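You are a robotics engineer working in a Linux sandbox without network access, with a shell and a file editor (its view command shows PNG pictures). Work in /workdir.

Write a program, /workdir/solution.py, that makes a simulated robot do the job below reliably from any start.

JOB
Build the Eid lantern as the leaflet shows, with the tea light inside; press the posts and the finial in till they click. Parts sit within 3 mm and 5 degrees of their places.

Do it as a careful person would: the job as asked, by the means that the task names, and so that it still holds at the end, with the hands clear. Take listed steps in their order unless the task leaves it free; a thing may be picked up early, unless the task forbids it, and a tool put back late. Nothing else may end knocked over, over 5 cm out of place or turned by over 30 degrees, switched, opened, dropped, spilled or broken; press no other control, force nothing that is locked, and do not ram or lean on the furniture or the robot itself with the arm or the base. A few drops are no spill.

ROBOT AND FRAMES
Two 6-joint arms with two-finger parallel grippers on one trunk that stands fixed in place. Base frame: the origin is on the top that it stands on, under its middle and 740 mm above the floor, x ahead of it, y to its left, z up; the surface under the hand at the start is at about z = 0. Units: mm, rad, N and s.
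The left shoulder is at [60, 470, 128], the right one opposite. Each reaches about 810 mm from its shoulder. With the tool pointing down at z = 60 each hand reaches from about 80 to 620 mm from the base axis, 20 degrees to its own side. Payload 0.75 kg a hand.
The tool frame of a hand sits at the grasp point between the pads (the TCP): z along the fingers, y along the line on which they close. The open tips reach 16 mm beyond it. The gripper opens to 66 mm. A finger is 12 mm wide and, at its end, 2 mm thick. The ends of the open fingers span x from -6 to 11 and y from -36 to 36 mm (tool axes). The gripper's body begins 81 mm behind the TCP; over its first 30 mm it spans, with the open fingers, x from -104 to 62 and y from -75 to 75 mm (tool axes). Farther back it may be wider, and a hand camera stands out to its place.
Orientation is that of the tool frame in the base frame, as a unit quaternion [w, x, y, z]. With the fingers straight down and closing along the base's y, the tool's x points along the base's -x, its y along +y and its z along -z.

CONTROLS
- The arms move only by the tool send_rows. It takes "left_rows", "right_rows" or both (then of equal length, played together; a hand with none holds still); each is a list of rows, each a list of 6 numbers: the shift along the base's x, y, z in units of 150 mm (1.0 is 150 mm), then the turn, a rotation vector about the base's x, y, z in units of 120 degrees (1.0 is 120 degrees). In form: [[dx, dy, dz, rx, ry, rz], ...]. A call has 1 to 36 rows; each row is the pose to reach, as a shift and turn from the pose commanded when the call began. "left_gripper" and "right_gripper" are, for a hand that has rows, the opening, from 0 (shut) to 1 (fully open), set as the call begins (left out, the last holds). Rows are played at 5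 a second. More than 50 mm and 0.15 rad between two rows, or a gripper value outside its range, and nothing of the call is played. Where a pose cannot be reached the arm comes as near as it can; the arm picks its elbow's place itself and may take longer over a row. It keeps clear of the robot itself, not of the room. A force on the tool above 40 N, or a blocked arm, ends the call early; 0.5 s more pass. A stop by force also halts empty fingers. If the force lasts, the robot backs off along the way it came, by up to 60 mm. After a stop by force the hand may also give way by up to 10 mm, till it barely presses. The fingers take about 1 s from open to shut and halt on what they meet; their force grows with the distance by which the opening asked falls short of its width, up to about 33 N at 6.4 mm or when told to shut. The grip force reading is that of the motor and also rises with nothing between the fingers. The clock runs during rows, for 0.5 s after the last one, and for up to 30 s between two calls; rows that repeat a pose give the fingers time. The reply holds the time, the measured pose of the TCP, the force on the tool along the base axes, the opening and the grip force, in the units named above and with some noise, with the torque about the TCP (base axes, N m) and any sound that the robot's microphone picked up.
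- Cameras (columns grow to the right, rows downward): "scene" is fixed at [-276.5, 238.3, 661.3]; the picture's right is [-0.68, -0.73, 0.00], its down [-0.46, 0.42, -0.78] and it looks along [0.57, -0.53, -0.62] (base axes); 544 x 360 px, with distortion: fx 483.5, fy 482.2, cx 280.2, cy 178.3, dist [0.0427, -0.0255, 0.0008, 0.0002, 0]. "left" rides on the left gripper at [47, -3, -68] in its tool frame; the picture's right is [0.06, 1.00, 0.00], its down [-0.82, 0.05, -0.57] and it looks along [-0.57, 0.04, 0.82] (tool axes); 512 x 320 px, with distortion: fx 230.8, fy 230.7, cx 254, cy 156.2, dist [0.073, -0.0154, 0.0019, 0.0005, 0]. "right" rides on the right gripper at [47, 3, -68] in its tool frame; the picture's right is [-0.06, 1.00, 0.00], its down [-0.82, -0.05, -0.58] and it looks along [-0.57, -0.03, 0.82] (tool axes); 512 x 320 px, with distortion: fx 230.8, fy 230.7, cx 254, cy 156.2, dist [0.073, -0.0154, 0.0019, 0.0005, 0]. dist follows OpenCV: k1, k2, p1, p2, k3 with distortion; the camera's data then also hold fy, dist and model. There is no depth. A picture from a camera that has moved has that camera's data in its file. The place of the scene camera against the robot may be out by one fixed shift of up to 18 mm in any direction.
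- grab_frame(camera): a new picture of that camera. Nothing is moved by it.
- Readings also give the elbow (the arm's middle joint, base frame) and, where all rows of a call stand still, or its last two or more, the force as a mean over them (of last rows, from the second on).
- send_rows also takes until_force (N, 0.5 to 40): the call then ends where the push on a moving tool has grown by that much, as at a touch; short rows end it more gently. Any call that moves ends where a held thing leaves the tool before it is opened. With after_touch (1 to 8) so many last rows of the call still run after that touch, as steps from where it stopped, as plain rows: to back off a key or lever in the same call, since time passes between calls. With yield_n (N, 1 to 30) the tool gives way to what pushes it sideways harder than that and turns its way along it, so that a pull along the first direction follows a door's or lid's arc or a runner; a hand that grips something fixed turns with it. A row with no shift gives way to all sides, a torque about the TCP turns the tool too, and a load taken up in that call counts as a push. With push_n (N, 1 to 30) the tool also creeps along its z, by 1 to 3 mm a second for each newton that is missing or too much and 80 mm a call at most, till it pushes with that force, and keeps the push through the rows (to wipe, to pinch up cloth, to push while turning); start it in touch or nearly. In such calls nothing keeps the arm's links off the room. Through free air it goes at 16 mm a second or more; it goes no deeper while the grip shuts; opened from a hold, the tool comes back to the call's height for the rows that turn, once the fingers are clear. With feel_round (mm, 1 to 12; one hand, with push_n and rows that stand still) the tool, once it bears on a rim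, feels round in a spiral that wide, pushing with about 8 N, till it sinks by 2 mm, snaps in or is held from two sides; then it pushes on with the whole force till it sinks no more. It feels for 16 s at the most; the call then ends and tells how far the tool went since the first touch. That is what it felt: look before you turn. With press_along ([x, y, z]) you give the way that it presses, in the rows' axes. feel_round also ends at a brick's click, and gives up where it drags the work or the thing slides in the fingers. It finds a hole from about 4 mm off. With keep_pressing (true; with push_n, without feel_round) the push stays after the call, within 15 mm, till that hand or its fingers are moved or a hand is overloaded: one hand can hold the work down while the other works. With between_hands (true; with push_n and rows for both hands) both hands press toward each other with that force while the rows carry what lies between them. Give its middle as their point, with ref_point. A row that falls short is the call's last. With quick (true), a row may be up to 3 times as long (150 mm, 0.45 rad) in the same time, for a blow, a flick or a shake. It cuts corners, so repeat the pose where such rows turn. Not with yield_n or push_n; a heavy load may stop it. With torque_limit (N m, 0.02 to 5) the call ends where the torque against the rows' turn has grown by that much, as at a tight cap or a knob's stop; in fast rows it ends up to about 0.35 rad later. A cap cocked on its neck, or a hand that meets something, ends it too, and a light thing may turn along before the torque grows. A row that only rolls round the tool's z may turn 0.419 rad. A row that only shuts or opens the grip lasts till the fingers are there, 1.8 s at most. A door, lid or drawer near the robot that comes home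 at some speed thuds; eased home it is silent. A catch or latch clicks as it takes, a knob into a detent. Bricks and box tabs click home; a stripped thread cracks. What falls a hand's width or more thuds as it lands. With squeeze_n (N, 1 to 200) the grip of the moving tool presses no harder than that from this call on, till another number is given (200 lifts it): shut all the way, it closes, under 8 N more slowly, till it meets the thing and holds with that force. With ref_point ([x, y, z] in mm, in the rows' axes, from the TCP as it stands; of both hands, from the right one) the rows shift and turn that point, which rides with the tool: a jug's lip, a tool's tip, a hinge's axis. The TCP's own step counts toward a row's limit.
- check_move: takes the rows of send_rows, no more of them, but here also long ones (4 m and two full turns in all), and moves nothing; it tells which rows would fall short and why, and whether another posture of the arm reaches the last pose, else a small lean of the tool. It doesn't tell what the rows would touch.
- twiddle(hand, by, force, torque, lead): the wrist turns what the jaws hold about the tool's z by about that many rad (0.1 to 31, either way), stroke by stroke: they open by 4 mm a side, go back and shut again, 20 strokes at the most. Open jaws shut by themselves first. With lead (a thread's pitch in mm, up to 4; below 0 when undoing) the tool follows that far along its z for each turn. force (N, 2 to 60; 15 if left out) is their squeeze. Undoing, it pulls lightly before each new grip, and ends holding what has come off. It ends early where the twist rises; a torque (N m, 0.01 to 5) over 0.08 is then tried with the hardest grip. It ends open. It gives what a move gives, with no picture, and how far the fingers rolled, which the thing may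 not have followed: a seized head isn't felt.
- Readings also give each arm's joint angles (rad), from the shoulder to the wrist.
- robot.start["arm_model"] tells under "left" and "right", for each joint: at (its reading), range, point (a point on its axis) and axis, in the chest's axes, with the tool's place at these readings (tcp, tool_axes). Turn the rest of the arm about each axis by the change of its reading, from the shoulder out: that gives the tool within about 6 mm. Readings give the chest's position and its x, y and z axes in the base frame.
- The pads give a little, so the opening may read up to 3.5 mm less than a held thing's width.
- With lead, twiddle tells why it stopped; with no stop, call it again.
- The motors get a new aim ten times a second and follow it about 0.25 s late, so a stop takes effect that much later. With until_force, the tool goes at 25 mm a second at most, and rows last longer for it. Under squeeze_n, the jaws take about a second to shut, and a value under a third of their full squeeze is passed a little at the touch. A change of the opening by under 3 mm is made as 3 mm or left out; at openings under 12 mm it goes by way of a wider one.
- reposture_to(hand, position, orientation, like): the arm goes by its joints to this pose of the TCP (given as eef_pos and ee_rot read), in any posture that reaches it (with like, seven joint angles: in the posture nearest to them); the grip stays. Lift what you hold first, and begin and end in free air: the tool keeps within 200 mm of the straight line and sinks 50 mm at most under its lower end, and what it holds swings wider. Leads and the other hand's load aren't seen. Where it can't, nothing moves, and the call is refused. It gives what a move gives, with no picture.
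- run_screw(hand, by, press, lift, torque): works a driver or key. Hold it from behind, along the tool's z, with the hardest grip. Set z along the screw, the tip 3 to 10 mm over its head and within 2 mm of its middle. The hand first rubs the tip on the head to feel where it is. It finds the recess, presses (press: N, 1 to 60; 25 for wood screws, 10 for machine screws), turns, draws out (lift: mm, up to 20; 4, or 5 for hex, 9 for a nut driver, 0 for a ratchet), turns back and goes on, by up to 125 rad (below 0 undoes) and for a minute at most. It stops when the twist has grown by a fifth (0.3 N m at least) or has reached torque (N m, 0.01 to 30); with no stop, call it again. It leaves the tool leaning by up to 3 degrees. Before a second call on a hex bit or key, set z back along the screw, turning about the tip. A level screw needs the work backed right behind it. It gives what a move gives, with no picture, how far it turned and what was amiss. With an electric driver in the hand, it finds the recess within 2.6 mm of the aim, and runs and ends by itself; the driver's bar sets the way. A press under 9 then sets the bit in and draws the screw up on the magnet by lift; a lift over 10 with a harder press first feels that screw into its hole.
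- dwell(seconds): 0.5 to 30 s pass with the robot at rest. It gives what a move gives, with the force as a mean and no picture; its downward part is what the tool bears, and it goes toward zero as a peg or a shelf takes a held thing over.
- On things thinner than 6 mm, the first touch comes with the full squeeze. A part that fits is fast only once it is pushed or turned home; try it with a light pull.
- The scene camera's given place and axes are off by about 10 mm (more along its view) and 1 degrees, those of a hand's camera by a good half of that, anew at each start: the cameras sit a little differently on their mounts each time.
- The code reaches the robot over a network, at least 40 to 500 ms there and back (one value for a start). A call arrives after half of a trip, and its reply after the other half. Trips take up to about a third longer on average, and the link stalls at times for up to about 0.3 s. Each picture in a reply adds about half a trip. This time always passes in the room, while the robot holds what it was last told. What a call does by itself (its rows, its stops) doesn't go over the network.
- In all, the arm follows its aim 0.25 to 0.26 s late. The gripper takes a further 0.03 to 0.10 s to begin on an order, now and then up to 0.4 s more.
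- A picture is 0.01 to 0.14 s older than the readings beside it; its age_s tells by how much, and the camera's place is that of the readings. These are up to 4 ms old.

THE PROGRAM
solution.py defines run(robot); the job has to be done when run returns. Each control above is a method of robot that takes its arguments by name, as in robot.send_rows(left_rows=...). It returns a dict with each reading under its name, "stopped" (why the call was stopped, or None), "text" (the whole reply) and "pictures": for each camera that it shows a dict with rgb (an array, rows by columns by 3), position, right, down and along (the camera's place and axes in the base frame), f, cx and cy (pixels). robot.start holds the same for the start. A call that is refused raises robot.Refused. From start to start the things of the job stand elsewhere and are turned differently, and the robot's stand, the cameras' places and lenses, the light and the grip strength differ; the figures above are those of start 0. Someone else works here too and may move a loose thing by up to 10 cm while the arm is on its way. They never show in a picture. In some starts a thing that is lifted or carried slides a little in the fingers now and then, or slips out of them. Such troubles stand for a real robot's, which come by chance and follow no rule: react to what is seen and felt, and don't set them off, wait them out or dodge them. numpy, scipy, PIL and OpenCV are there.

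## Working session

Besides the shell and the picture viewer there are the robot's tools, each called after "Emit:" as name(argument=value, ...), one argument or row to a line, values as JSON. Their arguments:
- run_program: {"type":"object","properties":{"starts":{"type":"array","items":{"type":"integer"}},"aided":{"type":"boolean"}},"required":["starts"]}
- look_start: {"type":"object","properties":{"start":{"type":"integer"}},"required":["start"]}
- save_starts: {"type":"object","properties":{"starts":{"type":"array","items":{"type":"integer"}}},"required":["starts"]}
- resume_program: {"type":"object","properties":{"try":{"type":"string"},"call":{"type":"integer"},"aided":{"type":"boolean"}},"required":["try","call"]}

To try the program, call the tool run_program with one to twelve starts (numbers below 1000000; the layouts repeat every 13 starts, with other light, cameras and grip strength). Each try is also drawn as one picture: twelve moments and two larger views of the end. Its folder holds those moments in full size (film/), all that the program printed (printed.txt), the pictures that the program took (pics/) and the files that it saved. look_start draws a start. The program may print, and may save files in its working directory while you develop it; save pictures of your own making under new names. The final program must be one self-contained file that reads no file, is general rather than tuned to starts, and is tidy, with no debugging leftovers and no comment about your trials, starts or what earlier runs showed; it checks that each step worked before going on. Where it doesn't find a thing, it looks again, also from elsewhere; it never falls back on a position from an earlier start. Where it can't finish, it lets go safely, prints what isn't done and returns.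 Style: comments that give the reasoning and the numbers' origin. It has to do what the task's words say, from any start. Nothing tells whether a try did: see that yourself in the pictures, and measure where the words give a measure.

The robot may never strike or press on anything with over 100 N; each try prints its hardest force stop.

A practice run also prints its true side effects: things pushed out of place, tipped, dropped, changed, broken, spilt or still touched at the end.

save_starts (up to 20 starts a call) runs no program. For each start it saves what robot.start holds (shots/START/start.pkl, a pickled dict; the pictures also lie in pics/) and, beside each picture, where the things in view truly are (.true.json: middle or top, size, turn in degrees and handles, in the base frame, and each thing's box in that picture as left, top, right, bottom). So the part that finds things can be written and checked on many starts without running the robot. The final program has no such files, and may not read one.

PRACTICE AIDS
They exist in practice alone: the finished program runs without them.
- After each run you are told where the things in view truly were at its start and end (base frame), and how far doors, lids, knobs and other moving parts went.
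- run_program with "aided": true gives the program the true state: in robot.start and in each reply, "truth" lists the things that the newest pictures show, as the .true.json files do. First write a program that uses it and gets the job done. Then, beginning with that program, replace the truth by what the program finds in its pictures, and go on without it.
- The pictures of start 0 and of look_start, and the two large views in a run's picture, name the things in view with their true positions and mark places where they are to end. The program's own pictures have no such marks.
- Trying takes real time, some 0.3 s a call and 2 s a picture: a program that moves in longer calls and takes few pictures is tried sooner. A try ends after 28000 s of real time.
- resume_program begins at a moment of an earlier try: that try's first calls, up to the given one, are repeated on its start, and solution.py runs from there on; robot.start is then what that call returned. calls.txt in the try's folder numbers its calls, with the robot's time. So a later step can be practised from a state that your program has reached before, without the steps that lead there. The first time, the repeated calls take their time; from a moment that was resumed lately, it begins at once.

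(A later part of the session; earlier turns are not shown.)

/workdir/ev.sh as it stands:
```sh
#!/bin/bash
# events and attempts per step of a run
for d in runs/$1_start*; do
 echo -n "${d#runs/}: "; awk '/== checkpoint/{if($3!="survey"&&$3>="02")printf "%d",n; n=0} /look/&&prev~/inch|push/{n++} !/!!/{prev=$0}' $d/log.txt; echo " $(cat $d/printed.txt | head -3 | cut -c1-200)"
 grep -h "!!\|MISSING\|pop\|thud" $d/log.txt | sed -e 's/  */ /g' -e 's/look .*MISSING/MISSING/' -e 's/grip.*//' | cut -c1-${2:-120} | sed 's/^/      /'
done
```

Emit:
run_program(
  starts=[6001,6002,6003,6004,6005,6006,6007,6008,6009,6010,6011,6012],
)

```text
start 6001: the program ran to its end; ended at 736 s after 406 calls; force stops 0; side effects: none; picture: runs/079_start6001/film.png
truly, at the start (base frame, mm): lantern base middle [281.0, -224.0, 11.0], turned -102.0 degrees; green lantern panel middle [381.0, -55.0, 57.0], turned -106.0 degrees; purple lantern panel middle [348.0, -45.0, 57.0], turned -106.0 degrees; purple lantern panel middle [283.0, -26.0, 57.0], turned -106.0 degrees; green lantern panel middle [316.0, -35.0, 57.0], turned -106.0 degrees; battery tea light middle [397.0, -202.0, 18.0], turned -54.0 degrees; lantern roof middle [386.0, -456.0, 37.0], turned 0.0 degrees; lantern post middle [190.0, 31.0, 65.0], turned -106.0 degrees; lantern post middle [174.0, -23.0, 65.0], turned -106.0 degrees; lantern post middle [242.0, 16.0, 65.0], turned -106.0 degrees; lantern post middle [226.0, -38.0, 65.0], turned -106.0 degrees; crescent finial middle [459.0, -276.0, 9.0], turned 101.0 degrees; lantern parts board middle [295.0, -395.0, 10.0], turned -96.0 degrees; lantern leaflet middle [605.0, -221.0, 133.0], turned -90.0 degrees; green t-shirt middle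 [304.0, 208.0, 23.0], its own corners (two of the hem, then the upper outer ends) [[215.0, 188.0, 2.0], [285.0, 129.0, 15.0], [359.0, 120.0, 11.0], [269.0, 309.0, 1.0]], the middle of its top edge [411.0, 175.0, 14.0], 24% lying open
truly, at the end (base frame, mm): lantern base middle [274.0, -230.0, 11.0], turned -102.0 degrees; purple lantern panel middle [282.0, -189.0, 67.0], turned 168.0 degrees; green lantern panel middle [232.0, -221.0, 67.0], turned -102.0 degrees; lantern roof middle [273.0, -229.0, 142.0], turned 78.0 degrees; lantern post middle [224.0, -263.0, 62.0], turned -101.0 degrees; lantern post middle [241.0, -181.0, 62.0], turned -102.0 degrees; lantern post middle [324.0, -198.0, 62.0], turned -101.0 degrees; crescent finial middle [273.0, -229.0, 186.0], turned -103.0 degrees; green t-shirt middle [304.0, 208.0, 23.0], its own corners (two of the hem, then the upper outer ends) [[215.0, 188.0, 2.0], [285.0, 129.0, 15.0], [359.0, 120.0, 11.0], [269.0, 309.0, 1.0]], the middle of its top edge [411.0, 175.0, 14.0], 24% lying open; lantern parts rack middle [272.0, -24.0, 11.0], turned -106.0 degrees; lantern parts board middle [295.0, -395.0, 10.0], turned -96.0 degrees
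The lantern is built.

start 6002: the program ran to its end; ended at 555 s after 387 calls; force stops 0; side effects: none; picture: runs/079_start6002/film.png
truly, at the start (base frame, mm): lantern base middle [367.0, -228.0, 11.0], turned 6.0 degrees; green lantern panel middle [350.0, -14.0, 57.0], turned -79.0 degrees; purple lantern panel middle [317.0, -20.0, 57.0], turned -79.0 degrees; purple lantern panel middle [250.0, -34.0, 57.0], turned -79.0 degrees; green lantern panel middle [283.0, -27.0, 57.0], turned -79.0 degrees; battery tea light middle [239.0, -374.0, 26.0], turned 86.0 degrees; lantern roof middle [388.0, -434.0, 39.0], turned 162.0 degrees; lantern post middle [141.0, -27.0, 65.0], turned -79.0 degrees; lantern post middle [152.0, -82.0, 65.0], turned -79.0 degrees; lantern post middle [195.0, -16.0, 65.0], turned -79.0 degrees; lantern post middle [206.0, -71.0, 65.0], turned -79.0 degrees; crescent finial middle [271.0, -523.0, 9.0], turned 141.0 degrees; lantern parts board middle [280.0, -409.0, 10.0], turned -90.0 degrees; green t-shirt middle [304.0, 208.0, 23.0], its own corners (two of the hem, then the upper outer ends) [[215.0, 188.0, 2.0], [285.0, 129.0, 15.0], [359.0, 120.0, 11.0], [269.0, 309.0, 1.0]], the middle of its top edge [411.0, 175.0, 14.0], 24% lying open; lantern leaflet middle [619.0, -220.0, 133.0], turned -90.0 degrees; lantern parts rack middle [240.0, -36.0, 11.0], turned -79.0 degrees
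truly, at the end (base frame, mm): lantern base middle [359.0, -236.0, 11.0], turned 2.0 degrees; green lantern panel middle [357.0, -194.0, 67.0], turned -179.0 degrees; purple lantern panel middle [317.0, -237.0, 67.0], turned -88.0 degrees; lantern roof middle [358.0, -236.0, 142.0], turned -179.0 degrees; lantern post middle [318.0, -279.0, 62.0], turned -178.0 degrees; lantern post middle [315.0, -195.0, 62.0], turned -179.0 degrees; lantern post middle [399.0, -192.0, 62.0], turned -179.0 degrees; crescent finial middle [358.0, -236.0, 186.0], turned -179.0 degrees; green t-shirt middle [304.0, 208.0, 23.0], its own corners (two of the hem, then the upper outer ends) [[215.0, 188.0, 2.0], [285.0, 129.0, 15.0], [359.0, 120.0, 11.0], [269.0, 309.0, 1.0]], the middle of its top edge [411.0, 175.0, 14.0], 24% lying open; lantern parts rack middle [240.0, -37.0, 11.0], turned -79.0 degrees; lantern leaflet middle [619.0, -220.0, 133.0], turned -90.0 degrees; lantern parts board middle [280.0, -409.0, 10.0], turned -90.0 degrees
The lantern is built.

start 6003: the program ran to its end; ended at 291 s after 181 calls; force stops 0; side effects: none; picture: runs/079_start6003/film.png
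truly, at the start (base frame, mm): lantern base middle [386.0, -207.0, 11.0], turned 75.0 degrees; green lantern panel middle [336.0, 7.0, 57.0], turned -86.0 degrees; purple lantern panel middle [302.0, 5.0, 57.0], turned -86.0 degrees; purple lantern panel middle [234.0, -1.0, 57.0], turned -86.0 degrees; green lantern panel middle [268.0, 2.0, 57.0], turned -86.0 degrees; battery tea light middle [245.0, -347.0, 26.0], turned -134.0 degrees; lantern roof middle [190.0, -162.0, 31.0], turned 107.0 degrees; lantern post middle [126.0, 19.0, 65.0], turned -86.0 degrees; lantern post middle [131.0, -37.0, 65.0], turned -86.0 degrees; lantern post middle [181.0, 23.0, 65.0], turned -86.0 degrees; lantern post middle [186.0, -33.0, 65.0], turned -86.0 degrees; crescent finial middle [424.0, -365.0, 9.0], turned -32.0 degrees; lantern parts rack middle [223.0, -2.0, 11.0], turned -86.0 degrees; lantern parts board middle [285.0, -377.0, 10.0], turned -88.0 degrees; green t-shirt middle [254.0, 258.0, 23.0], its own corners (two of the hem, then the upper outer ends) [[165.0, 238.0, 2.0], [235.0, 179.0, 15.0], [309.0, 170.0, 11.0], [219.0, 359.0, 1.0]], the middle of its top edge [361.0, 225.0, 14.0], 24% lying open; lantern leaflet middle [571.0, -110.0, 133.0], turned -90.0 degrees
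truly, at the end (base frame, mm): lantern base middle [384.0, -210.0, 11.0], turned 75.0 degrees; green lantern panel middle [334.0, 7.0, 56.0], turned -85.0 degrees; purple lantern panel middle [300.0, 4.0, 56.0], turned -85.0 degrees; purple lantern panel middle [234.0, -1.0, 57.0], turned -85.0 degrees; green lantern panel middle [268.0, 1.0, 57.0], turned -85.0 degrees; battery tea light middle [384.0, -187.0, 31.0], turned 79.0 degrees; lantern roof middle [190.0, -162.0, 31.0], turned 107.0 degrees; lantern post middle [332.0, -240.0, 62.0], turned -105.0 degrees; lantern post middle [354.0, -158.0, 62.0], turned -106.0 degrees; lantern post middle [414.0, -261.0, 62.0], turned -105.0 degrees; lantern post middle [435.0, -180.0, 62.0], turned -105.0 degrees; crescent finial middle [424.0, -365.0, 9.0], turned -32.0 degrees; green t-shirt middle [254.0, 258.0, 23.0], its own corners (two of the hem, then the upper outer ends) [[165.0, 238.0, 2.0], [235.0, 179.0, 15.0], [309.0, 170.0, 11.0], [219.0, 359.0, 1.0]], the middle of its top edge [361.0, 225.0, 14.0], 24% lying open; lantern parts board middle [285.0, -377.0, 10.0], turned -88.0 degrees
Stopped: the tea light is nowhere to be seen. Not in place: tea light, purple panel, green panel, purple panel, green panel, roof, finial.

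start 6004: the program ran to its end; ended at 685 s after 421 calls; force stops 0; side effects: none; picture: runs/079_start6004/film.png
truly, at the start (base frame, mm): lantern base middle [402.0, -250.0, 11.0], turned -7.0 degrees; green lantern panel middle [415.0, -57.0, 57.0], turned -91.0 degrees; purple lantern panel middle [382.0, -57.0, 57.0], turned -91.0 degrees; purple lantern panel middle [314.0, -56.0, 57.0], turned -91.0 degrees; green lantern panel middle [348.0, -57.0, 57.0], turned -91.0 degrees; battery tea light middle [409.0, -365.0, 26.0], turned -110.0 degrees; lantern roof middle [167.0, -213.0, 31.0], turned -14.0 degrees; lantern post middle [208.0, -27.0, 65.0], turned -91.0 degrees; lantern post middle [207.0, -83.0, 65.0], turned -91.0 degrees; lantern post middle [263.0, -27.0, 65.0], turned -91.0 degrees; lantern post middle [262.0, -83.0, 65.0], turned -91.0 degrees; crescent finial middle [373.0, -458.0, 17.0], turned 154.0 degrees; green t-shirt middle [304.0, 208.0, 23.0], its own corners (two of the hem, then the upper outer ends) [[215.0, 188.0, 2.0], [285.0, 129.0, 15.0], [359.0, 120.0, 11.0], [269.0, 309.0, 1.0]], the middle of its top edge [411.0, 175.0, 14.0], 24% lying open; lantern parts board middle [308.0, -423.0, 10.0], turned -94.0 degrees; lantern leaflet middle [604.0, -239.0, 133.0], turned -90.0 degrees; lantern parts rack middle [303.0, -56.0, 11.0], turned -91.0 degrees
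truly, at the end (base frame, mm): lantern base middle [388.0, -257.0, 11.0], turned -8.0 degrees; green lantern panel middle [395.0, -215.0, 67.0], turned 172.0 degrees; purple lantern panel middle [346.0, -251.0, 67.0], turned -98.0 degrees; lantern roof middle [389.0, -258.0, 142.0], turned -97.0 degrees; lantern post middle [341.0, -293.0, 62.0], turned 172.0 degrees; lantern post middle [352.0, -210.0, 62.0], turned -99.0 degrees; lantern post middle [436.0, -221.0, 62.0], turned 172.0 degrees; crescent finial middle [389.0, -258.0, 186.0], turned -7.0 degrees; green t-shirt middle [304.0, 208.0, 23.0], its own corners (two of the hem, then the upper outer ends) [[215.0, 188.0, 2.0], [285.0, 129.0, 15.0], [359.0, 120.0, 11.0], [269.0, 309.0, 1.0]], the middle of its top edge [411.0, 175.0, 14.0], 24% lying open; lantern leaflet middle [604.0, -239.0, 133.0], turned -90.0 degrees; lantern parts rack middle [302.0, -58.0, 11.0], turned -91.0 degrees; lantern parts board middle [309.0, -423.0, 10.0], turned -94.0 degrees
The lantern is built.

start 6005: the program ran to its end; ended at 575 s after 412 calls; force stops 0; side effects: none; picture: runs/079_start6005/film.png
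truly, at the start (base frame, mm): lantern base middle [285.0, -191.0, 11.0], turned 174.0 degrees; green lantern panel middle [417.0, -26.0, 57.0], turned -101.0 degrees; purple lantern panel middle [384.0, -19.0, 57.0], turned -101.0 degrees; purple lantern panel middle [317.0, -6.0, 57.0], turned -101.0 degrees; green lantern panel middle [350.0, -12.0, 57.0], turned -101.0 degrees; battery tea light middle [93.0, -231.0, 18.0], turned -60.0 degrees; lantern roof middle [327.0, -416.0, 39.0], turned -116.0 degrees; lantern post middle [219.0, 42.0, 65.0], turned -101.0 degrees; lantern post middle [208.0, -13.0, 65.0], turned -101.0 degrees; lantern post middle [273.0, 32.0, 65.0], turned -101.0 degrees; lantern post middle [262.0, -23.0, 65.0], turned -101.0 degrees; crescent finial middle [392.0, -230.0, 9.0], turned 143.0 degrees; lantern parts board middle [311.0, -390.0, 10.0], turned -88.0 degrees; green t-shirt middle [254.0, 258.0, 23.0], its own corners (two of the hem, then the upper outer ends) [[165.0, 238.0, 2.0], [235.0, 179.0, 15.0], [309.0, 170.0, 11.0], [219.0, 359.0, 1.0]], the middle of its top edge [361.0, 225.0, 14.0], 24% lying open; lantern leaflet middle [569.0, -170.0, 133.0], turned -90.0 degrees
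truly, at the end (base frame, mm): lantern base middle [278.0, -197.0, 11.0], turned 175.0 degrees; purple lantern panel middle [282.0, -155.0, 67.0], turned 175.0 degrees; green lantern panel middle [236.0, -193.0, 67.0], turned -95.0 degrees; lantern roof middle [279.0, -197.0, 142.0], turned -5.0 degrees; lantern post middle [233.0, -235.0, 62.0], turned -95.0 degrees; lantern post middle [240.0, -152.0, 62.0], turned -96.0 degrees; lantern post middle [324.0, -159.0, 62.0], turned -95.0 degrees; crescent finial middle [279.0, -197.0, 186.0], turned -96.0 degrees; green t-shirt middle [254.0, 258.0, 23.0], its own corners (two of the hem, then the upper outer ends) [[165.0, 238.0, 2.0], [235.0, 179.0, 15.0], [309.0, 170.0, 11.0], [219.0, 359.0, 1.0]], the middle of its top edge [361.0, 225.0, 14.0], 24% lying open; lantern parts rack middle [306.0, -4.0, 11.0], turned -101.0 degrees; lantern parts board middle [311.0, -390.0, 10.0], turned -88.0 degrees
The lantern is built.

start 6006: the program ran to its end; ended at 604 s after 450 calls; force stops 0; side effects: none; picture: runs/079_start6006/film.png
truly, at the start (base frame, mm): lantern base middle [360.0, -145.0, 11.0], turned -20.0 degrees; green lantern panel middle [330.0, 8.0, 57.0], turned -94.0 degrees; purple lantern panel middle [296.0, 11.0, 57.0], turned -94.0 degrees; purple lantern panel middle [228.0, 16.0, 57.0], turned -94.0 degrees; green lantern panel middle [262.0, 14.0, 57.0], turned -94.0 degrees; battery tea light middle [132.0, -168.0, 18.0], turned -154.0 degrees; lantern roof middle [305.0, -445.0, 37.0], turned -145.0 degrees; lantern post middle [125.0, 53.0, 65.0], turned -94.0 degrees; lantern post middle [121.0, -3.0, 65.0], turned -94.0 degrees; lantern post middle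 [180.0, 48.0, 65.0], turned -94.0 degrees; lantern post middle [176.0, -8.0, 65.0], turned -94.0 degrees; crescent finial middle [378.0, -265.0, 9.0], turned 87.0 degrees; lantern parts rack middle [218.0, 17.0, 11.0], turned -94.0 degrees; lantern parts board middle [282.0, -347.0, 10.0], turned -95.0 degrees; green t-shirt middle [254.0, 258.0, 23.0], its own corners (two of the hem, then the upper outer ends) [[165.0, 238.0, 2.0], [235.0, 179.0, 15.0], [309.0, 170.0, 11.0], [219.0, 359.0, 1.0]], the middle of its top edge [361.0, 225.0, 14.0], 24% lying open; lantern leaflet middle [569.0, -170.0, 133.0], turned -90.0 degrees
truly, at the end (base frame, mm): lantern base middle [355.0, -152.0, 11.0], turned -24.0 degrees; green lantern panel middle [394.0, -169.0, 67.0], turned -114.0 degrees; purple lantern panel middle [338.0, -190.0, 67.0], turned 156.0 degrees; purple lantern panel middle [372.0, -115.0, 67.0], turned 156.0 degrees; green lantern panel middle [317.0, -136.0, 67.0], turned -114.0 degrees; lantern roof middle [355.0, -152.0, 142.0], turned -114.0 degrees; lantern post middle [299.0, -173.0, 62.0], turned -115.0 degrees; lantern post middle [334.0, -97.0, 62.0], turned -115.0 degrees; lantern post middle [410.0, -131.0, 62.0], turned -114.0 degrees; crescent finial middle [355.0, -152.0, 186.0], turned 65.0 degrees; green t-shirt middle [254.0, 258.0, 23.0], its own corners (two of the hem, then the upper outer ends) [[165.0, 238.0, 2.0], [235.0, 179.0, 15.0], [309.0, 170.0, 11.0], [219.0, 359.0, 1.0]], the middle of its top edge [361.0, 225.0, 14.0], 24% lying open; lantern parts rack middle [218.0, 16.0, 11.0], turned -94.0 degrees; lantern leaflet middle [569.0, -170.0, 133.0], turned -90.0 degrees; lantern parts board middle [283.0, -348.0, 10.0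], turned -95.0 degrees
The lantern is built.

start 6007: the program ran to its end; ended at 685 s after 399 calls; force stops 0; side effects: none; picture: runs/079_start6007/film.png
truly, at the start (base frame, mm): lantern base middle [344.0, -171.0, 11.0], turned -43.0 degrees; green lantern panel middle [431.0, 12.0, 57.0], turned -87.0 degrees; purple lantern panel middle [397.0, 10.0, 57.0], turned -87.0 degrees; purple lantern panel middle [329.0, 5.0, 57.0], turned -87.0 degrees; green lantern panel middle [363.0, 7.0, 57.0], turned -87.0 degrees; battery tea light middle [475.0, -136.0, 18.0], turned -58.0 degrees; lantern roof middle [409.0, -403.0, 37.0], turned -2.0 degrees; lantern post middle [222.0, 27.0, 65.0], turned -87.0 degrees; lantern post middle [225.0, -29.0, 65.0], turned -87.0 degrees; lantern post middle [277.0, 30.0, 65.0], turned -87.0 degrees; lantern post middle [280.0, -26.0, 65.0], turned -87.0 degrees; crescent finial middle [302.0, -471.0, 17.0], turned 158.0 degrees; lantern parts rack middle [318.0, 5.0, 11.0], turned -87.0 degrees; green t-shirt middle [304.0, 208.0, 23.0], its own corners (two of the hem, then the upper outer ends) [[215.0, 188.0, 2.0], [285.0, 129.0, 15.0], [359.0, 120.0, 11.0], [269.0, 309.0, 1.0]], the middle of its top edge [411.0, 175.0, 14.0], 24% lying open; lantern parts board middle [288.0, -455.0, 10.0], turned -88.0 degrees; lantern leaflet middle [618.0, -236.0, 133.0], turned -90.0 degrees
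truly, at the end (base frame, mm): lantern base middle [338.0, -178.0, 11.0], turned -42.0 degrees; green lantern panel middle [370.0, -205.0, 67.0], turned -132.0 degrees; purple lantern panel middle [310.0, -209.0, 67.0], turned 138.0 degrees; purple lantern panel middle [366.0, -147.0, 67.0], turned 138.0 degrees; green lantern panel middle [307.0, -149.0, 67.0], turned -132.0 degrees; battery tea light middle [337.0, -178.0, 36.0], turned -120.0 degrees; lantern roof middle [339.0, -178.0, 142.0], turned 48.0 degrees; lantern post middle [279.0, -181.0, 62.0], turned -132.0 degrees; lantern post middle [335.0, -118.0, 62.0], turned -132.0 degrees; lantern post middle [341.0, -237.0, 62.0], turned -132.0 degrees; lantern post middle [398.0, -174.0, 62.0], turned -132.0 degrees; crescent finial middle [338.0, -178.0, 186.0], turned 48.0 degrees; lantern leaflet middle [618.0, -236.0, 133.0], turned -90.0 degrees; green t-shirt middle [304.0, 208.0, 23.0], its own corners (two of the hem, then the upper outer ends) [[215.0, 188.0, 2.0], [285.0, 129.0, 15.0], [359.0, 120.0, 11.0], [269.0, 309.0, 1.0]], the middle of its top edge [411.0, 175.0, 14.0], 24% lying open; lantern parts board middle [289.0, -455.0, 10.0], turned -88.0 degrees; lantern parts rack middle [319.0, 5.0, 11.0], turned -87.0 degrees
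The lantern is built.

start 6008: the program ran to its end; ended at 644 s after 407 calls; force stops 0; side effects: none; picture: runs/079_start6008/film.png
truly, at the start (base frame, mm): lantern base middle [330.0, -213.0, 11.0], turned 171.0 degrees; green lantern panel middle [420.0, 38.0, 57.0], turned -67.0 degrees; purple lantern panel middle [389.0, 25.0, 57.0], turned -67.0 degrees; purple lantern panel middle [326.0, -2.0, 57.0], turned -67.0 degrees; green lantern panel middle [357.0, 11.0, 57.0], turned -67.0 degrees; battery tea light middle [229.0, -354.0, 26.0], turned -151.0 degrees; lantern roof middle [423.0, -448.0, 39.0], turned 1.0 degrees; lantern post middle [218.0, -18.0, 65.0], turned -67.0 degrees; lantern post middle [240.0, -69.0, 65.0], turned -67.0 degrees; lantern post middle [269.0, 4.0, 65.0], turned -67.0 degrees; lantern post middle [290.0, -48.0, 65.0], turned -67.0 degrees; crescent finial middle [151.0, -272.0, 9.0], turned 148.0 degrees; lantern parts board middle [321.0, -439.0, 10.0], turned -98.0 degrees; green t-shirt middle [304.0, 208.0, 23.0], its own corners (two of the hem, then the upper outer ends) [[215.0, 188.0, 2.0], [285.0, 129.0, 15.0], [359.0, 120.0, 11.0], [269.0, 309.0, 1.0]], the middle of its top edge [411.0, 175.0, 14.0], 24% lying open; lantern leaflet middle [619.0, -220.0, 133.0], turned -90.0 degrees
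truly, at the end (base frame, mm): lantern base middle [326.0, -215.0, 11.0], turned 171.0 degrees; purple lantern panel middle [333.0, -174.0, 67.0], turned 171.0 degrees; green lantern panel middle [285.0, -209.0, 67.0], turned -99.0 degrees; lantern roof middle [327.0, -216.0, 142.0], turned 81.0 degrees; lantern post middle [278.0, -250.0, 62.0], turned -9.0 degrees; lantern post middle [292.0, -167.0, 62.0], turned -10.0 degrees; lantern post middle [375.0, -180.0, 62.0], turned -10.0 degrees; crescent finial middle [327.0, -217.0, 186.0], turned 80.0 degrees; green t-shirt middle [304.0, 208.0, 23.0], its own corners (two of the hem, then the upper outer ends) [[215.0, 188.0, 2.0], [285.0, 129.0, 15.0], [359.0, 120.0, 11.0], [269.0, 309.0, 1.0]], the middle of its top edge [411.0, 175.0, 14.0], 24% lying open; lantern parts rack middle [316.0, -8.0, 11.0], turned -67.0 degrees; lantern parts board middle [321.0, -439.0, 10.0], turned -98.0 degrees
The lantern is built.

start 6009: the program ran to its end; ended at 817 s after 435 calls; force stops 0; side effects: none; picture: runs/079_start6009/film.png
truly, at the start (base frame, mm): lantern base middle [425.0, -204.0, 11.0], turned 83.0 degrees; green lantern panel middle [356.0, 36.0, 57.0], turned -66.0 degrees; purple lantern panel middle [325.0, 22.0, 57.0], turned -66.0 degrees; purple lantern panel middle [263.0, -6.0, 57.0], turned -66.0 degrees; green lantern panel middle [294.0, 8.0, 57.0], turned -66.0 degrees; battery tea light middle [200.0, -520.0, 18.0], turned -153.0 degrees; lantern roof middle [191.0, -316.0, 37.0], turned -117.0 degrees; lantern post middle [155.0, -24.0, 65.0], turned -66.0 degrees; lantern post middle [178.0, -75.0, 65.0], turned -66.0 degrees; lantern post middle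 [205.0, -1.0, 65.0], turned -66.0 degrees; lantern post middle [228.0, -52.0, 65.0], turned -66.0 degrees; crescent finial middle [311.0, -223.0, 9.0], turned -28.0 degrees; lantern parts rack middle [253.0, -10.0, 11.0], turned -66.0 degrees; green t-shirt middle [304.0, 208.0, 23.0], its own corners (two of the hem, then the upper outer ends) [[215.0, 188.0, 2.0], [285.0, 129.0, 15.0], [359.0, 120.0, 11.0], [269.0, 309.0, 1.0]], the middle of its top edge [411.0, 175.0, 14.0], 24% lying open; lantern parts board middle [289.0, -397.0, 10.0], turned -93.0 degrees; lantern leaflet middle [619.0, -220.0, 133.0], turned -90.0 degrees
truly, at the end (base frame, mm): lantern base middle [425.0, -204.0, 11.0], turned 86.0 degrees; green lantern panel middle [428.0, -162.0, 67.0], turned 176.0 degrees; purple lantern panel middle [466.0, -206.0, 67.0], turned -94.0 degrees; purple lantern panel middle [383.0, -200.0, 67.0], turned -94.0 degrees; green lantern panel middle [422.0, -245.0, 67.0], turned 176.0 degrees; lantern roof middle [424.0, -203.0, 142.0], turned 176.0 degrees; lantern post middle [380.0, -242.0, 62.0], turned 176.0 degrees; lantern post middle [386.0, -159.0, 62.0], turned -94.0 degrees; lantern post middle [464.0, -249.0, 62.0], turned 176.0 degrees; lantern post middle [470.0, -165.0, 62.0], turned -94.0 degrees; crescent finial middle [424.0, -203.0, 186.0], turned -4.0 degrees; green t-shirt middle [304.0, 208.0, 23.0], its own corners (two of the hem, then the upper outer ends) [[215.0, 188.0, 2.0], [285.0, 129.0, 15.0], [359.0, 120.0, 11.0], [269.0, 309.0, 1.0]], the middle of its top edge [411.0, 175.0, 14.0], 24% lying open; lantern leaflet middle [619.0, -220.0, 133.0], turned -90.0 degrees; lantern parts board middle [289.0, -397.0, 10.0], turned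 -93.0 degrees
The lantern is built.

start 6010: the program ran to its end; ended at 653 s after 405 calls; force stops 0; side effects: none; picture: runs/079_start6010/film.png
truly, at the start (base frame, mm): lantern base middle [281.0, -191.0, 11.0], turned 177.0 degrees; green lantern panel middle [462.0, -46.0, 57.0], turned -96.0 degrees; purple lantern panel middle [428.0, -43.0, 57.0], turned -96.0 degrees; purple lantern panel middle [360.0, -36.0, 57.0], turned -96.0 degrees; green lantern panel middle [394.0, -40.0, 57.0], turned -96.0 degrees; battery tea light middle [349.0, -537.0, 18.0], turned -109.0 degrees; lantern roof middle [376.0, -325.0, 39.0], turned -88.0 degrees; lantern post middle [258.0, 2.0, 65.0], turned -96.0 degrees; lantern post middle [252.0, -54.0, 65.0], turned -96.0 degrees; lantern post middle [312.0, -4.0, 65.0], turned -96.0 degrees; lantern post middle [307.0, -59.0, 65.0], turned -96.0 degrees; crescent finial middle [203.0, -482.0, 9.0], turned 40.0 degrees; lantern parts rack middle [349.0, -35.0, 11.0], turned -96.0 degrees; green t-shirt middle [304.0, 208.0, 23.0], its own corners (two of the hem, then the upper outer ends) [[215.0, 188.0, 2.0], [285.0, 129.0, 15.0], [359.0, 120.0, 11.0], [269.0, 309.0, 1.0]], the middle of its top edge [411.0, 175.0, 14.0], 24% lying open; lantern parts board middle [325.0, -405.0, 10.0], turned -90.0 degrees; lantern leaflet middle [612.0, -211.0, 133.0], turned -92.0 degrees
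truly, at the end (base frame, mm): lantern base middle [276.0, -202.0, 11.0], turned 180.0 degrees; green lantern panel middle [318.0, -202.0, 67.0], turned -90.0 degrees; purple lantern panel middle [276.0, -243.0, 67.0], turned 179.0 degrees; purple lantern panel middle [277.0, -159.0, 67.0], turned 179.0 degrees; green lantern panel middle [233.0, -202.0, 67.0], turned -90.0 degrees; lantern roof middle [276.0, -201.0, 142.0], turned -90.0 degrees; lantern post middle [233.0, -243.0, 62.0], turned -90.0 degrees; lantern post middle [234.0, -159.0, 62.0], turned -91.0 degrees; lantern post middle [317.0, -244.0, 62.0], turned -90.0 degrees; lantern post middle [318.0, -160.0, 62.0], turned -90.0 degrees; crescent finial middle [276.0, -201.0, 186.0], turned -90.0 degrees; green t-shirt middle [304.0, 208.0, 23.0], its own corners (two of the hem, then the upper outer ends) [[215.0, 188.0, 2.0], [285.0, 129.0, 15.0], [359.0, 120.0, 11.0], [269.0, 309.0, 1.0]], the middle of its top edge [411.0, 175.0, 14.0], 24% lying open; lantern parts rack middle [349.0, -36.0, 11.0], turned -95.0 degrees; lantern parts board middle [325.0, -404.0, 10.0], turned -90.0 degrees
The lantern is built.

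start 6011: the program ran to its end; ended at 618 s after 508 calls; force stops 0; side effects: none; picture: runs/079_start6011/film.png
truly, at the start (base frame, mm): lantern base middle [274.0, -146.0, 11.0], turned 178.0 degrees; green lantern panel middle [318.0, 32.0, 57.0], turned -89.0 degrees; purple lantern panel middle [284.0, 31.0, 57.0], turned -89.0 degrees; purple lantern panel middle [216.0, 31.0, 57.0], turned -89.0 degrees; green lantern panel middle [250.0, 31.0, 57.0], turned -89.0 degrees; battery tea light middle [409.0, -83.0, 18.0], turned -82.0 degrees; lantern roof middle [350.0, -438.0, 37.0], turned -121.0 degrees; lantern post middle [110.0, 57.0, 65.0], turned -89.0 degrees; lantern post middle [111.0, 1.0, 65.0], turned -89.0 degrees; lantern post middle [165.0, 58.0, 65.0], turned -89.0 degrees; lantern post middle [166.0, 2.0, 65.0], turned -89.0 degrees; crescent finial middle [94.0, -329.0, 9.0], turned 139.0 degrees; lantern parts board middle [272.0, -367.0, 10.0], turned -68.0 degrees; green t-shirt middle [254.0, 258.0, 23.0], its own corners (two of the hem, then the upper outer ends) [[165.0, 238.0, 2.0], [235.0, 179.0, 15.0], [309.0, 170.0, 11.0], [219.0, 359.0, 1.0]], the middle of its top edge [361.0, 225.0, 14.0], 24% lying open; lantern leaflet middle [560.0, -200.0, 133.0], turned -92.0 degrees
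truly, at the end (base frame, mm): lantern base middle [272.0, -156.0, 11.0], turned 177.0 degrees; purple lantern panel middle [274.0, -114.0, 67.0], turned 177.0 degrees; green lantern panel middle [230.0, -155.0, 67.0], turned -93.0 degrees; lantern roof middle [271.0, -156.0, 142.0], turned -3.0 degrees; lantern post middle [228.0, -196.0, 62.0], turned -93.0 degrees; lantern post middle [232.0, -112.0, 62.0], turned -94.0 degrees; lantern post middle [316.0, -116.0, 62.0], turned -93.0 degrees; crescent finial middle [271.0, -156.0, 186.0], turned -94.0 degrees; green t-shirt middle [254.0, 258.0, 23.0], its own corners (two of the hem, then the upper outer ends) [[165.0, 238.0, 2.0], [235.0, 179.0, 15.0], [309.0, 170.0, 11.0], [219.0, 359.0, 1.0]], the middle of its top edge [361.0, 225.0, 14.0], 24% lying open; lantern parts rack middle [205.0, 30.0, 11.0], turned -89.0 degrees; lantern parts board middle [272.0, -367.0, 10.0], turned -68.0 degrees
The lantern is built.

start 6012: the program ran to its end; ended at 575 s after 393 calls; force stops 0; side effects: none; picture: runs/079_start6012/film.png
truly, at the start (base frame, mm): lantern base middle [338.0, -187.0, 11.0], turned -96.0 degrees; green lantern panel middle [402.0, 19.0, 57.0], turned -95.0 degrees; purple lantern panel middle [368.0, 22.0, 57.0], turned -95.0 degrees; purple lantern panel middle [300.0, 28.0, 57.0], turned -95.0 degrees; green lantern panel middle [334.0, 25.0, 57.0], turned -95.0 degrees; battery tea light middle [145.0, -158.0, 18.0], turned 165.0 degrees; lantern roof middle [319.0, -487.0, 37.0], turned -119.0 degrees; lantern post middle [198.0, 65.0, 65.0], turned -95.0 degrees; lantern post middle [193.0, 10.0, 65.0], turned -95.0 degrees; lantern post middle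 [252.0, 60.0, 65.0], turned -95.0 degrees; lantern post middle [247.0, 5.0, 65.0], turned -95.0 degrees; crescent finial middle [353.0, -373.0, 17.0], turned -174.0 degrees; lantern parts board middle [280.0, -383.0, 10.0], turned -113.0 degrees; lantern leaflet middle [587.0, -236.0, 133.0], turned -90.0 degrees; green t-shirt middle [304.0, 258.0, 23.0], its own corners (two of the hem, then the upper outer ends) [[215.0, 238.0, 2.0], [285.0, 179.0, 15.0], [359.0, 170.0, 11.0], [269.0, 359.0, 1.0]], the middle of its top edge [411.0, 225.0, 14.0], 24% lying open
truly, at the end (base frame, mm): lantern base middle [332.0, -187.0, 11.0], turned -95.0 degrees; purple lantern panel middle [336.0, -145.0, 67.0], turned 175.0 degrees; green lantern panel middle [291.0, -183.0, 67.0], turned -95.0 degrees; lantern roof middle [333.0, -188.0, 142.0], turned -4.0 degrees; lantern post middle [287.0, -225.0, 62.0], turned -95.0 degrees; lantern post middle [294.0, -142.0, 62.0], turned -95.0 degrees; lantern post middle [378.0, -149.0, 62.0], turned -95.0 degrees; crescent finial middle [333.0, -187.0, 186.0], turned -95.0 degrees; green t-shirt middle [304.0, 258.0, 23.0], its own corners (two of the hem, then the upper outer ends) [[215.0, 238.0, 2.0], [285.0, 179.0, 15.0], [359.0, 170.0, 11.0], [269.0, 359.0, 1.0]], the middle of its top edge [411.0, 225.0, 14.0], 24% lying open; lantern parts rack middle [290.0, 30.0, 11.0], turned -95.0 degrees; lantern parts board middle [280.0, -383.0, 10.0], turned -113.0 degrees; lantern leaflet middle [587.0, -236.0, 133.0], turned -90.0 degrees
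The lantern is built.
```

```bash
cd /workdir && ./ev.sh 079 | grep -v SLIDE; echo; awk '/checkpoint 05/{p=1} p' runs/079_start6003/log.txt | cut -c1-200 | head -90
```

```text
079_start6001: 11111111111 The lantern is built.
079_start6002: 11111111111 The lantern is built.
       12 MISSING ['board'] -> tool [281.1 -92.9 259.6]
      335 MISSING ['finial', 'finial'] -> tool [ 283.6 -524.4 75.2]
      335 MISSING ['finial', 'finial'] -> tool [ 283.6 -524.4 75.2]
      335 !! SEARCH finial
079_start6003: 11110 Stopped: the tea light is nowhere to be seen. Not in place: tea light, purple panel, green panel, purple panel, green panel, roof, finial.
      135 202.8 !! LOST tea light held [-0.31 1.21 44.42] [0.08 0.05 0.21] o2.0 stopped in row 20 (right hand): the held thing
      140 MISSING ['tea light'] -> tool [ 386.7 -211.9 78.9]
      140 MISSING ['tea light'] -> tool [ 386.7 -211.9 78.9]
      142 MISSING ['tea light'] -> tool [ 387.5 -211.5 120.8]
      142 MISSING ['tea light'] -> tool [ 387.5 -211.5 120.8]
      144 MISSING ['tea light'] -> tool [ 387.3 -211.3 79. ]
      144 MISSING ['tea light'] -> tool [ 387.3 -211.3 79. ]
      146 MISSING ['tea light'] -> tool [ 386.4 -211.8 120.4]
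      146 MISSING ['tea light'] -> tool [ 386.4 -211.8 120.4]
      146 !! SEARCH tea light
       log('%3d !! SEARCH'%s.robot.n,thing.name); r=old(s,thing,*a,**k); log(' found',thing.name,six(s.world.where(thing))*[1,
079_start6004: 11111111111 The lantern is built.
079_start6005: 11111111111 The lantern is built.
079_start6006: 11111111111 The lantern is built.
       28 MISSING ['finial', 'finial'] -> tool [ 394.4 -256.3 75.4]
       39 MISSING ['finial', 'finial'] -> tool [ 397. -248.1 74. ]
       39 MISSING ['finial', 'finial'] -> tool [ 397. -248.1 74. ]
       39 !! SEARCH finial
       !! Trouble the finial could not be 
       51 MISSING ['finial', 'finial'] -> tool [ 391.6 -248.9 81.1]
079_start6007: 11111111111 The lantern is built.
      396 MISSING ['finial'] -> tool [ 269.8 -110.3 251.5]
      396 MISSING ['finial'] -> tool [ 269.9 -110.3 251.6]
079_start6008: 11111111111 The lantern is built.
079_start6009: 11111111121 The lantern is built.
      155 MISSING ['tea light', 'tea light'] -> tool [ 215.5 -519.3 79. ]
      155 MISSING ['tea light', 'tea light'] -> tool [ 215.5 -519.3 79. ]
      155 !! SEARCH tea light
079_start6010: 11111111111 The lantern is built.
079_start6011: 11111111111 The lantern is built.
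079_start6012: 11111111111 The lantern is built.

== checkpoint 05 call 124 t 183.4
   route - | same | NEW level 85 speed 45 mid 16 0.1s
125  186.1 travel   tool [ 244.  -347.7   85.6] F [ 1.6  1.3 -0.1] o62.1  
126   look tea li 0.97/114 s0.8   -> tool [ 243.5 -347.3   85.9]
127  188.3 straight tool [ 245.9 -349.2   45.4] F [0.9 0.3 0.4] o62.1  
128   look tea li 0.98/161 s1.7   -> tool [ 246.  -348.8   45.7]
129  189.6 straight tool [ 245.9 -348.9   32.9] F [0.6 1.1 1.2] o62.1  
130  190.6 inch     tool [ 245.7 -348.5   29.3] F [-0.2 -0.4  0.4] o62.1  
131  191.6 inch     tool [ 245.6 -347.9   26.4] F [ 1.5 -0.6  1.4] o62.1  
132  192.6 inch     tool [ 245.7 -348.3   24.3] F [ 0.3 -0.1  0.6] o62.1  
133  195.0 grip     tool [ 245.4 -348.8   23.2] F [0.7 0.7 2.2] o36.2  
134  196.8 straight held [ -98.36 -170.58   29.43] [-0.19  0.44 15.68] F [-0.1  0.1 -1.9] o36.2  
   route tea light | same | NEW level 144 speed 45 mid 19 0.7s
135  202.8 !! LOST tea light held [-0.31  1.21 44.42] [0.08 0.05 0.21] o2.0 stopped in row 20 (right hand): the held thing left the tool; the commanded pose is now the measured one 
136  204.1 grip     held [-0.35  1.22 44.2 ] [ 0.18 -0.02  0.21] F [-0.1  0.1  0.6] o0.0  
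137  205.9 rise     tool [ 388.1 -208.2  113. ] F [-0.3 -0.1 -1.7] o0.0  
   route - | same | NEW level 79 speed 45 mid 99 0.0s
139  208.9 travel   tool [ 386.3 -212.    79.2] F [0.4 0.1 1. ] o0.0  
140   look base 0.94/99 post 0.91/57 post 0.91/241 post 0.95/96 s1.4 MISSING ['tea light']  -> tool [ 386.7 -211.9   78.9]
140   look base 0.93/97 post 0.91/57 post 0.93/241 post 0.95/96 s0.6 MISSING ['tea light']  -> tool [ 386.7 -211.9   78.9]
   route - | same | NEW level 78 speed 45 mid 99 0.0s
141  212.5 travel   tool [ 387.4 -211.7  120.8] F [-0.2  0.6 -1.1] o0.0  
142   look base 0.95/79 post 0.96/223 post 0.87/114 s1.4 MISSING ['tea light']  -> tool [ 387.5 -211.5  120.8]
142   look base 0.95/79 post 0.95/222 post 0.87/114 s0.7 MISSING ['tea light']  -> tool [ 387.5 -211.5  120.8]
   route - | same | NEW level 79 speed 45 mid 99 0.0s
143  215.7 travel   tool [ 387.4 -211.3   78.9] F [ 0.3 -1.   1.2] o0.0  
144   look base 0.93/95 post 0.90/58 post 0.90/242 post 0.95/102 s0.8 MISSING ['tea light']  -> tool [ 387.3 -211.3   79. ]
144   look base 0.93/95 post 0.90/58 post 0.90/242 post 0.95/102 s0.6 MISSING ['tea light']  -> tool [ 387.3 -211.3   79. ]
   route - | same | NEW level 79 speed 45 mid 99 0.0s
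145  218.8 travel   tool [ 386.4 -212.1  120.4] F [-0.7  0.6 -1.8] o0.0  
146   look base 0.94/81 post 0.95/223 post 0.92/111 s0.9 MISSING ['tea light']  -> tool [ 386.4 -211.8  120.4]
146   look base 0.94/81 post 0.96/223 post 0.92/111 s0.5 MISSING ['tea light']  -> tool [ 386.4 -211.8  120.4]
146   !! SEARCH tea light
148  224.0 rise     tool [ 386.6 -211.7  239.6] F [-3.2 -2.7 -0.9] o0.0  
   route - | same | NEW level 239 speed 45 mid 99 0.0s
149  226.7 travel   tool [ 380.3 -218.8  268.8] F [-3.6 -2.4 -2. ] o65.5  
   route - | same | NEW level 268 speed 45 mid 74 0.1s
151  229.5 travel   tool [ 271.  -220.4  281.3] F [2.5 1.5 1.8] o65.5  
   route - | same | NEW level 250 speed 45 mid 45 0.1s
153  233.3 travel   tool [ 511.3 -213.6  249.2] F [-5.  -2.9 -3.3] o65.5  
   route - | same | NEW level 249 speed 45 mid 30 0.1s
155  236.7 travel   tool [ 446.3 -102.5  251.8] F [3.3 2.8 1. ] o65.5  
   route - | same | NEW level 250 speed 45 mid 59 0.1s
157  240.0 travel   tool [ 319.1 -102.   252.9] F [3.1 4.5 1.7] o65.5  
   route - | same | NEW level 250 speed 45 mid 72 0.0s
159  243.1 travel   tool [ 255.  -214.5  249.9] F [0.5 1.  0.6] o65.5  
   route - | same | NEW level 250 speed 45 mid 68 0.0s
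161  246.4 travel   tool [ 320.1 -321.6  250.6] F [2.3 0.9 2.2] o65.5  
   route - | same | NEW level 250 speed 45 mid 48 0.0s
163  249.8 travel   tool [ 447.9 -324.5  248.5] F [-3.  -0.6 -1.4] o65.5  
   route - | same | NEW level 248 speed 45 mid 63 0.1s
165  256.3 travel   tool [ 329.  -300.1  280.7] F [2.6 0.8 0.8] o65.5  
   route - | same | NEW level 240 speed 45 mid 69 0.1s
167  262.1 travel   tool [ 400.2 -119.9  239.3] F [-3.4 -3.6 -2.3] o65.5  
   route - | same | NEW level 239 speed 45 mid 60 0.0s
169  265.3 travel   tool [290.6 -99.9 259.9] F [2.3 4.7 2.2] o65.5  
   route - | same | NEW level 260 speed 45 mid 99 0.1s
171  269.1 travel   tool [ 218.8 -329.3  289.3] F [0.9 1.9 1.5] o65.5  
   route - | same | NEW level 280 speed 45 mid 99 0.0s
173  273.7 travel   tool [ 300.5 -399.7  279.6] F [-1.5 -0.2 -1.4] o65.5  
   route - | same | NEW level 279 speed 45 mid 99 0.0s
175  277.1 travel   tool [ 149.9 -221.8  280.2] F [1.1 1.6 1. ] o65.5  
   route - | same | NEW level 260 speed 45 mid 99 0.1s
177  282.2 travel   tool [200.9 -59.  259.5] F [-0.6 -4.5 -2.6] o65.5  
   route - | same | NEW level 259 speed 45 mid 33 0.1s
179  287.8 travel   tool [ 299.4 -541.   269. ] F [2.1 0.3 2.2] o65.5  
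Traceback (most recent call last):
  File "solution.py", line 2332, in _
    try: old(s,*a)
         ~~~^^^^^^
  File "solution.py", line 2146, in do
    self.recover(part, grip)
    ~~~~~~~~~~~~^^^^^^^^^^^^
  File "solution.py", line 2019, in recover
    self.search(part)
    ~~~~~~~~~~~^^^^^^
  File "solution.py", line 2229, in <lambda>
    setattr(cls,name,lambda s,*a,**k:f(old,s,*a,**k))
                                     ~^^^^^^^^^^^^^^
  File "solution.py", line 2295, in _
    log('%3d   !! SEARCH'%s.robot.n,thing.name); r=old(s,thing,*a,**k); log('   found',thing.name,six(s.world.where(thing))*[1,1,1,57.3,57.3,57.3]); return r
                                                   ~~~^^^^^^^^^^^^^^^^
  File "solution.py", line 1398, in search
    raise Gone(f"the {thing.name} is nowhere to be seen")
<run_path>.Gone: the tea light is nowhere to be seen

== checkpoint fail call 180 t 287.8
181  290.8 rise     tool [ 299.1 -540.5  348.9] F [-2.1  0.7 -2.5] o65.5  
```

View /workdir/runs/079_start6003/film.png

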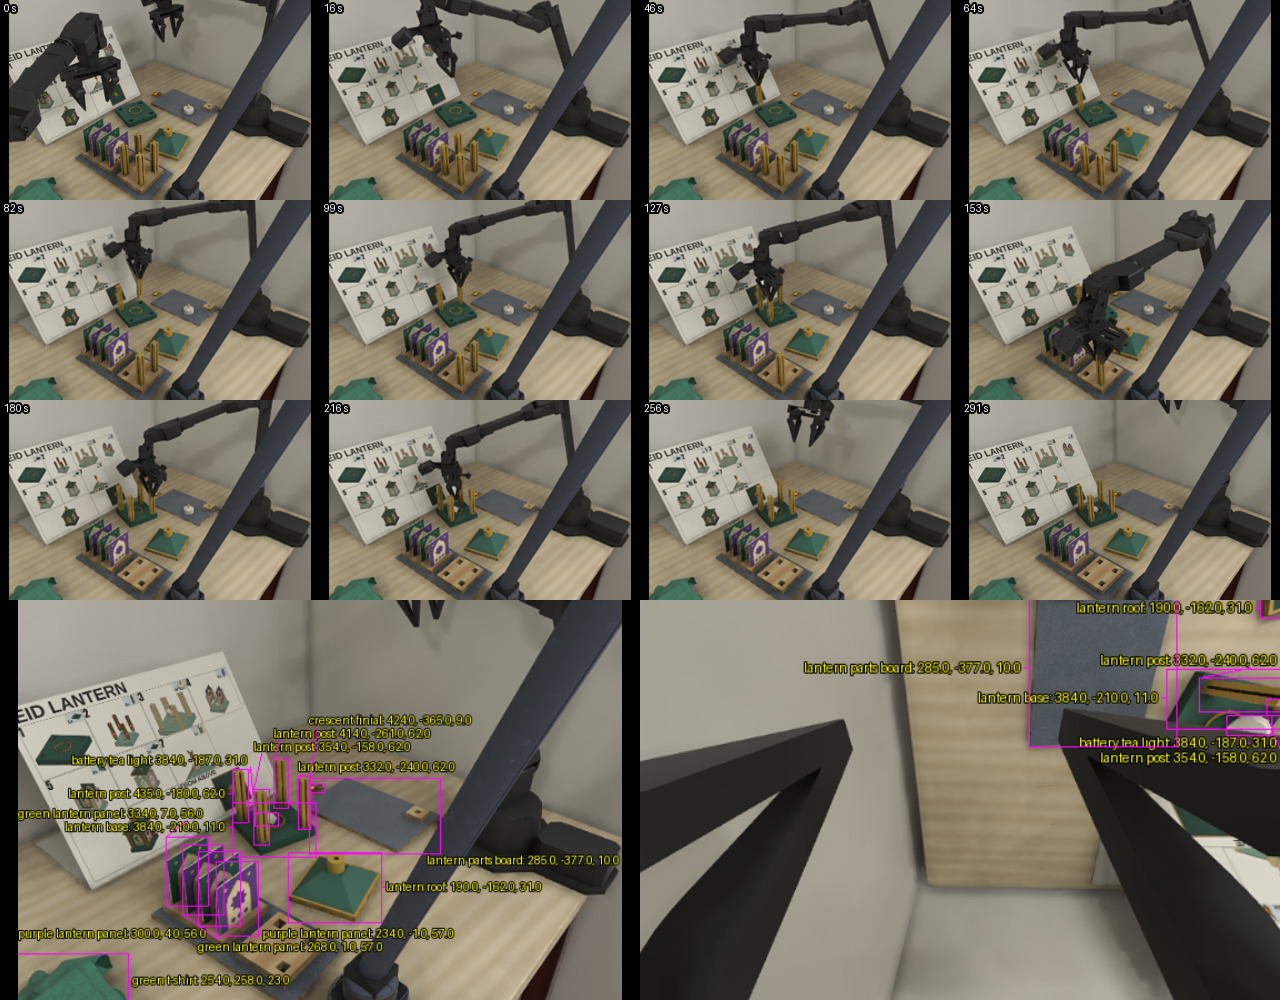

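```bash
cd /workdir && cat /tmp/contact.py; ls runs/079_start6003/pics | grep png | tail -32 | tr '\n' ' '; python3 /tmp/contact.py 079_start6003 /tmp/c1.png 27 39 3 0.85
```

```text
import sys,glob
from PIL import Image, ImageDraw
def contact(run,out,lo=0,hi=999,cols=9,s=0.42):
    P=sorted(glob.glob(f'/workdir/runs/{run}/pics/*_right.png'))[1:]
    T=[l.split()[1] for l in open(f'/workdir/runs/{run}/calls.txt') if 'grab_frame' in l]
    items=[(k,p) for k,p in enumerate(P) if lo<=k<=hi]
    w,h=int(512*s),int(320*s)
    S=Image.new('RGB',(w*cols,h*((len(items)+cols-1)//cols)))
    for n,(k,p) in enumerate(items):
        im=Image.open(p).convert('RGB').resize((w,h),Image.LANCZOS)
        ImageDraw.Draw(im).text((2,2),f'{k} {T[k]}s',fill=(255,0,0))
        S.paste(im,((n%cols)*w,(n//cols)*h))
    S.save(out)
if __name__=='__main__':
    a=sys.argv
    contact(a[1],a[2],*[int(x) for x in a[3:6]],*[float(x) for x in a[6:]])
084_right.png 095_right.png 097_right.png 107_right.png 118_right.png 120_right.png 131_right.png 133_right.png 143_right.png 151_right.png 153_right.png 167_right.png 169_right.png 172_right.png 174_right.png 175_right.png 178_right.png 181_right.png 183_right.png 185_right.png 187_right.png 190_right.png 192_right.png 194_right.png 197_right.png 199_right.png 201_right.png 203_right.png 206_right.png 208_right.png 210_right.png 212_right.png 
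```

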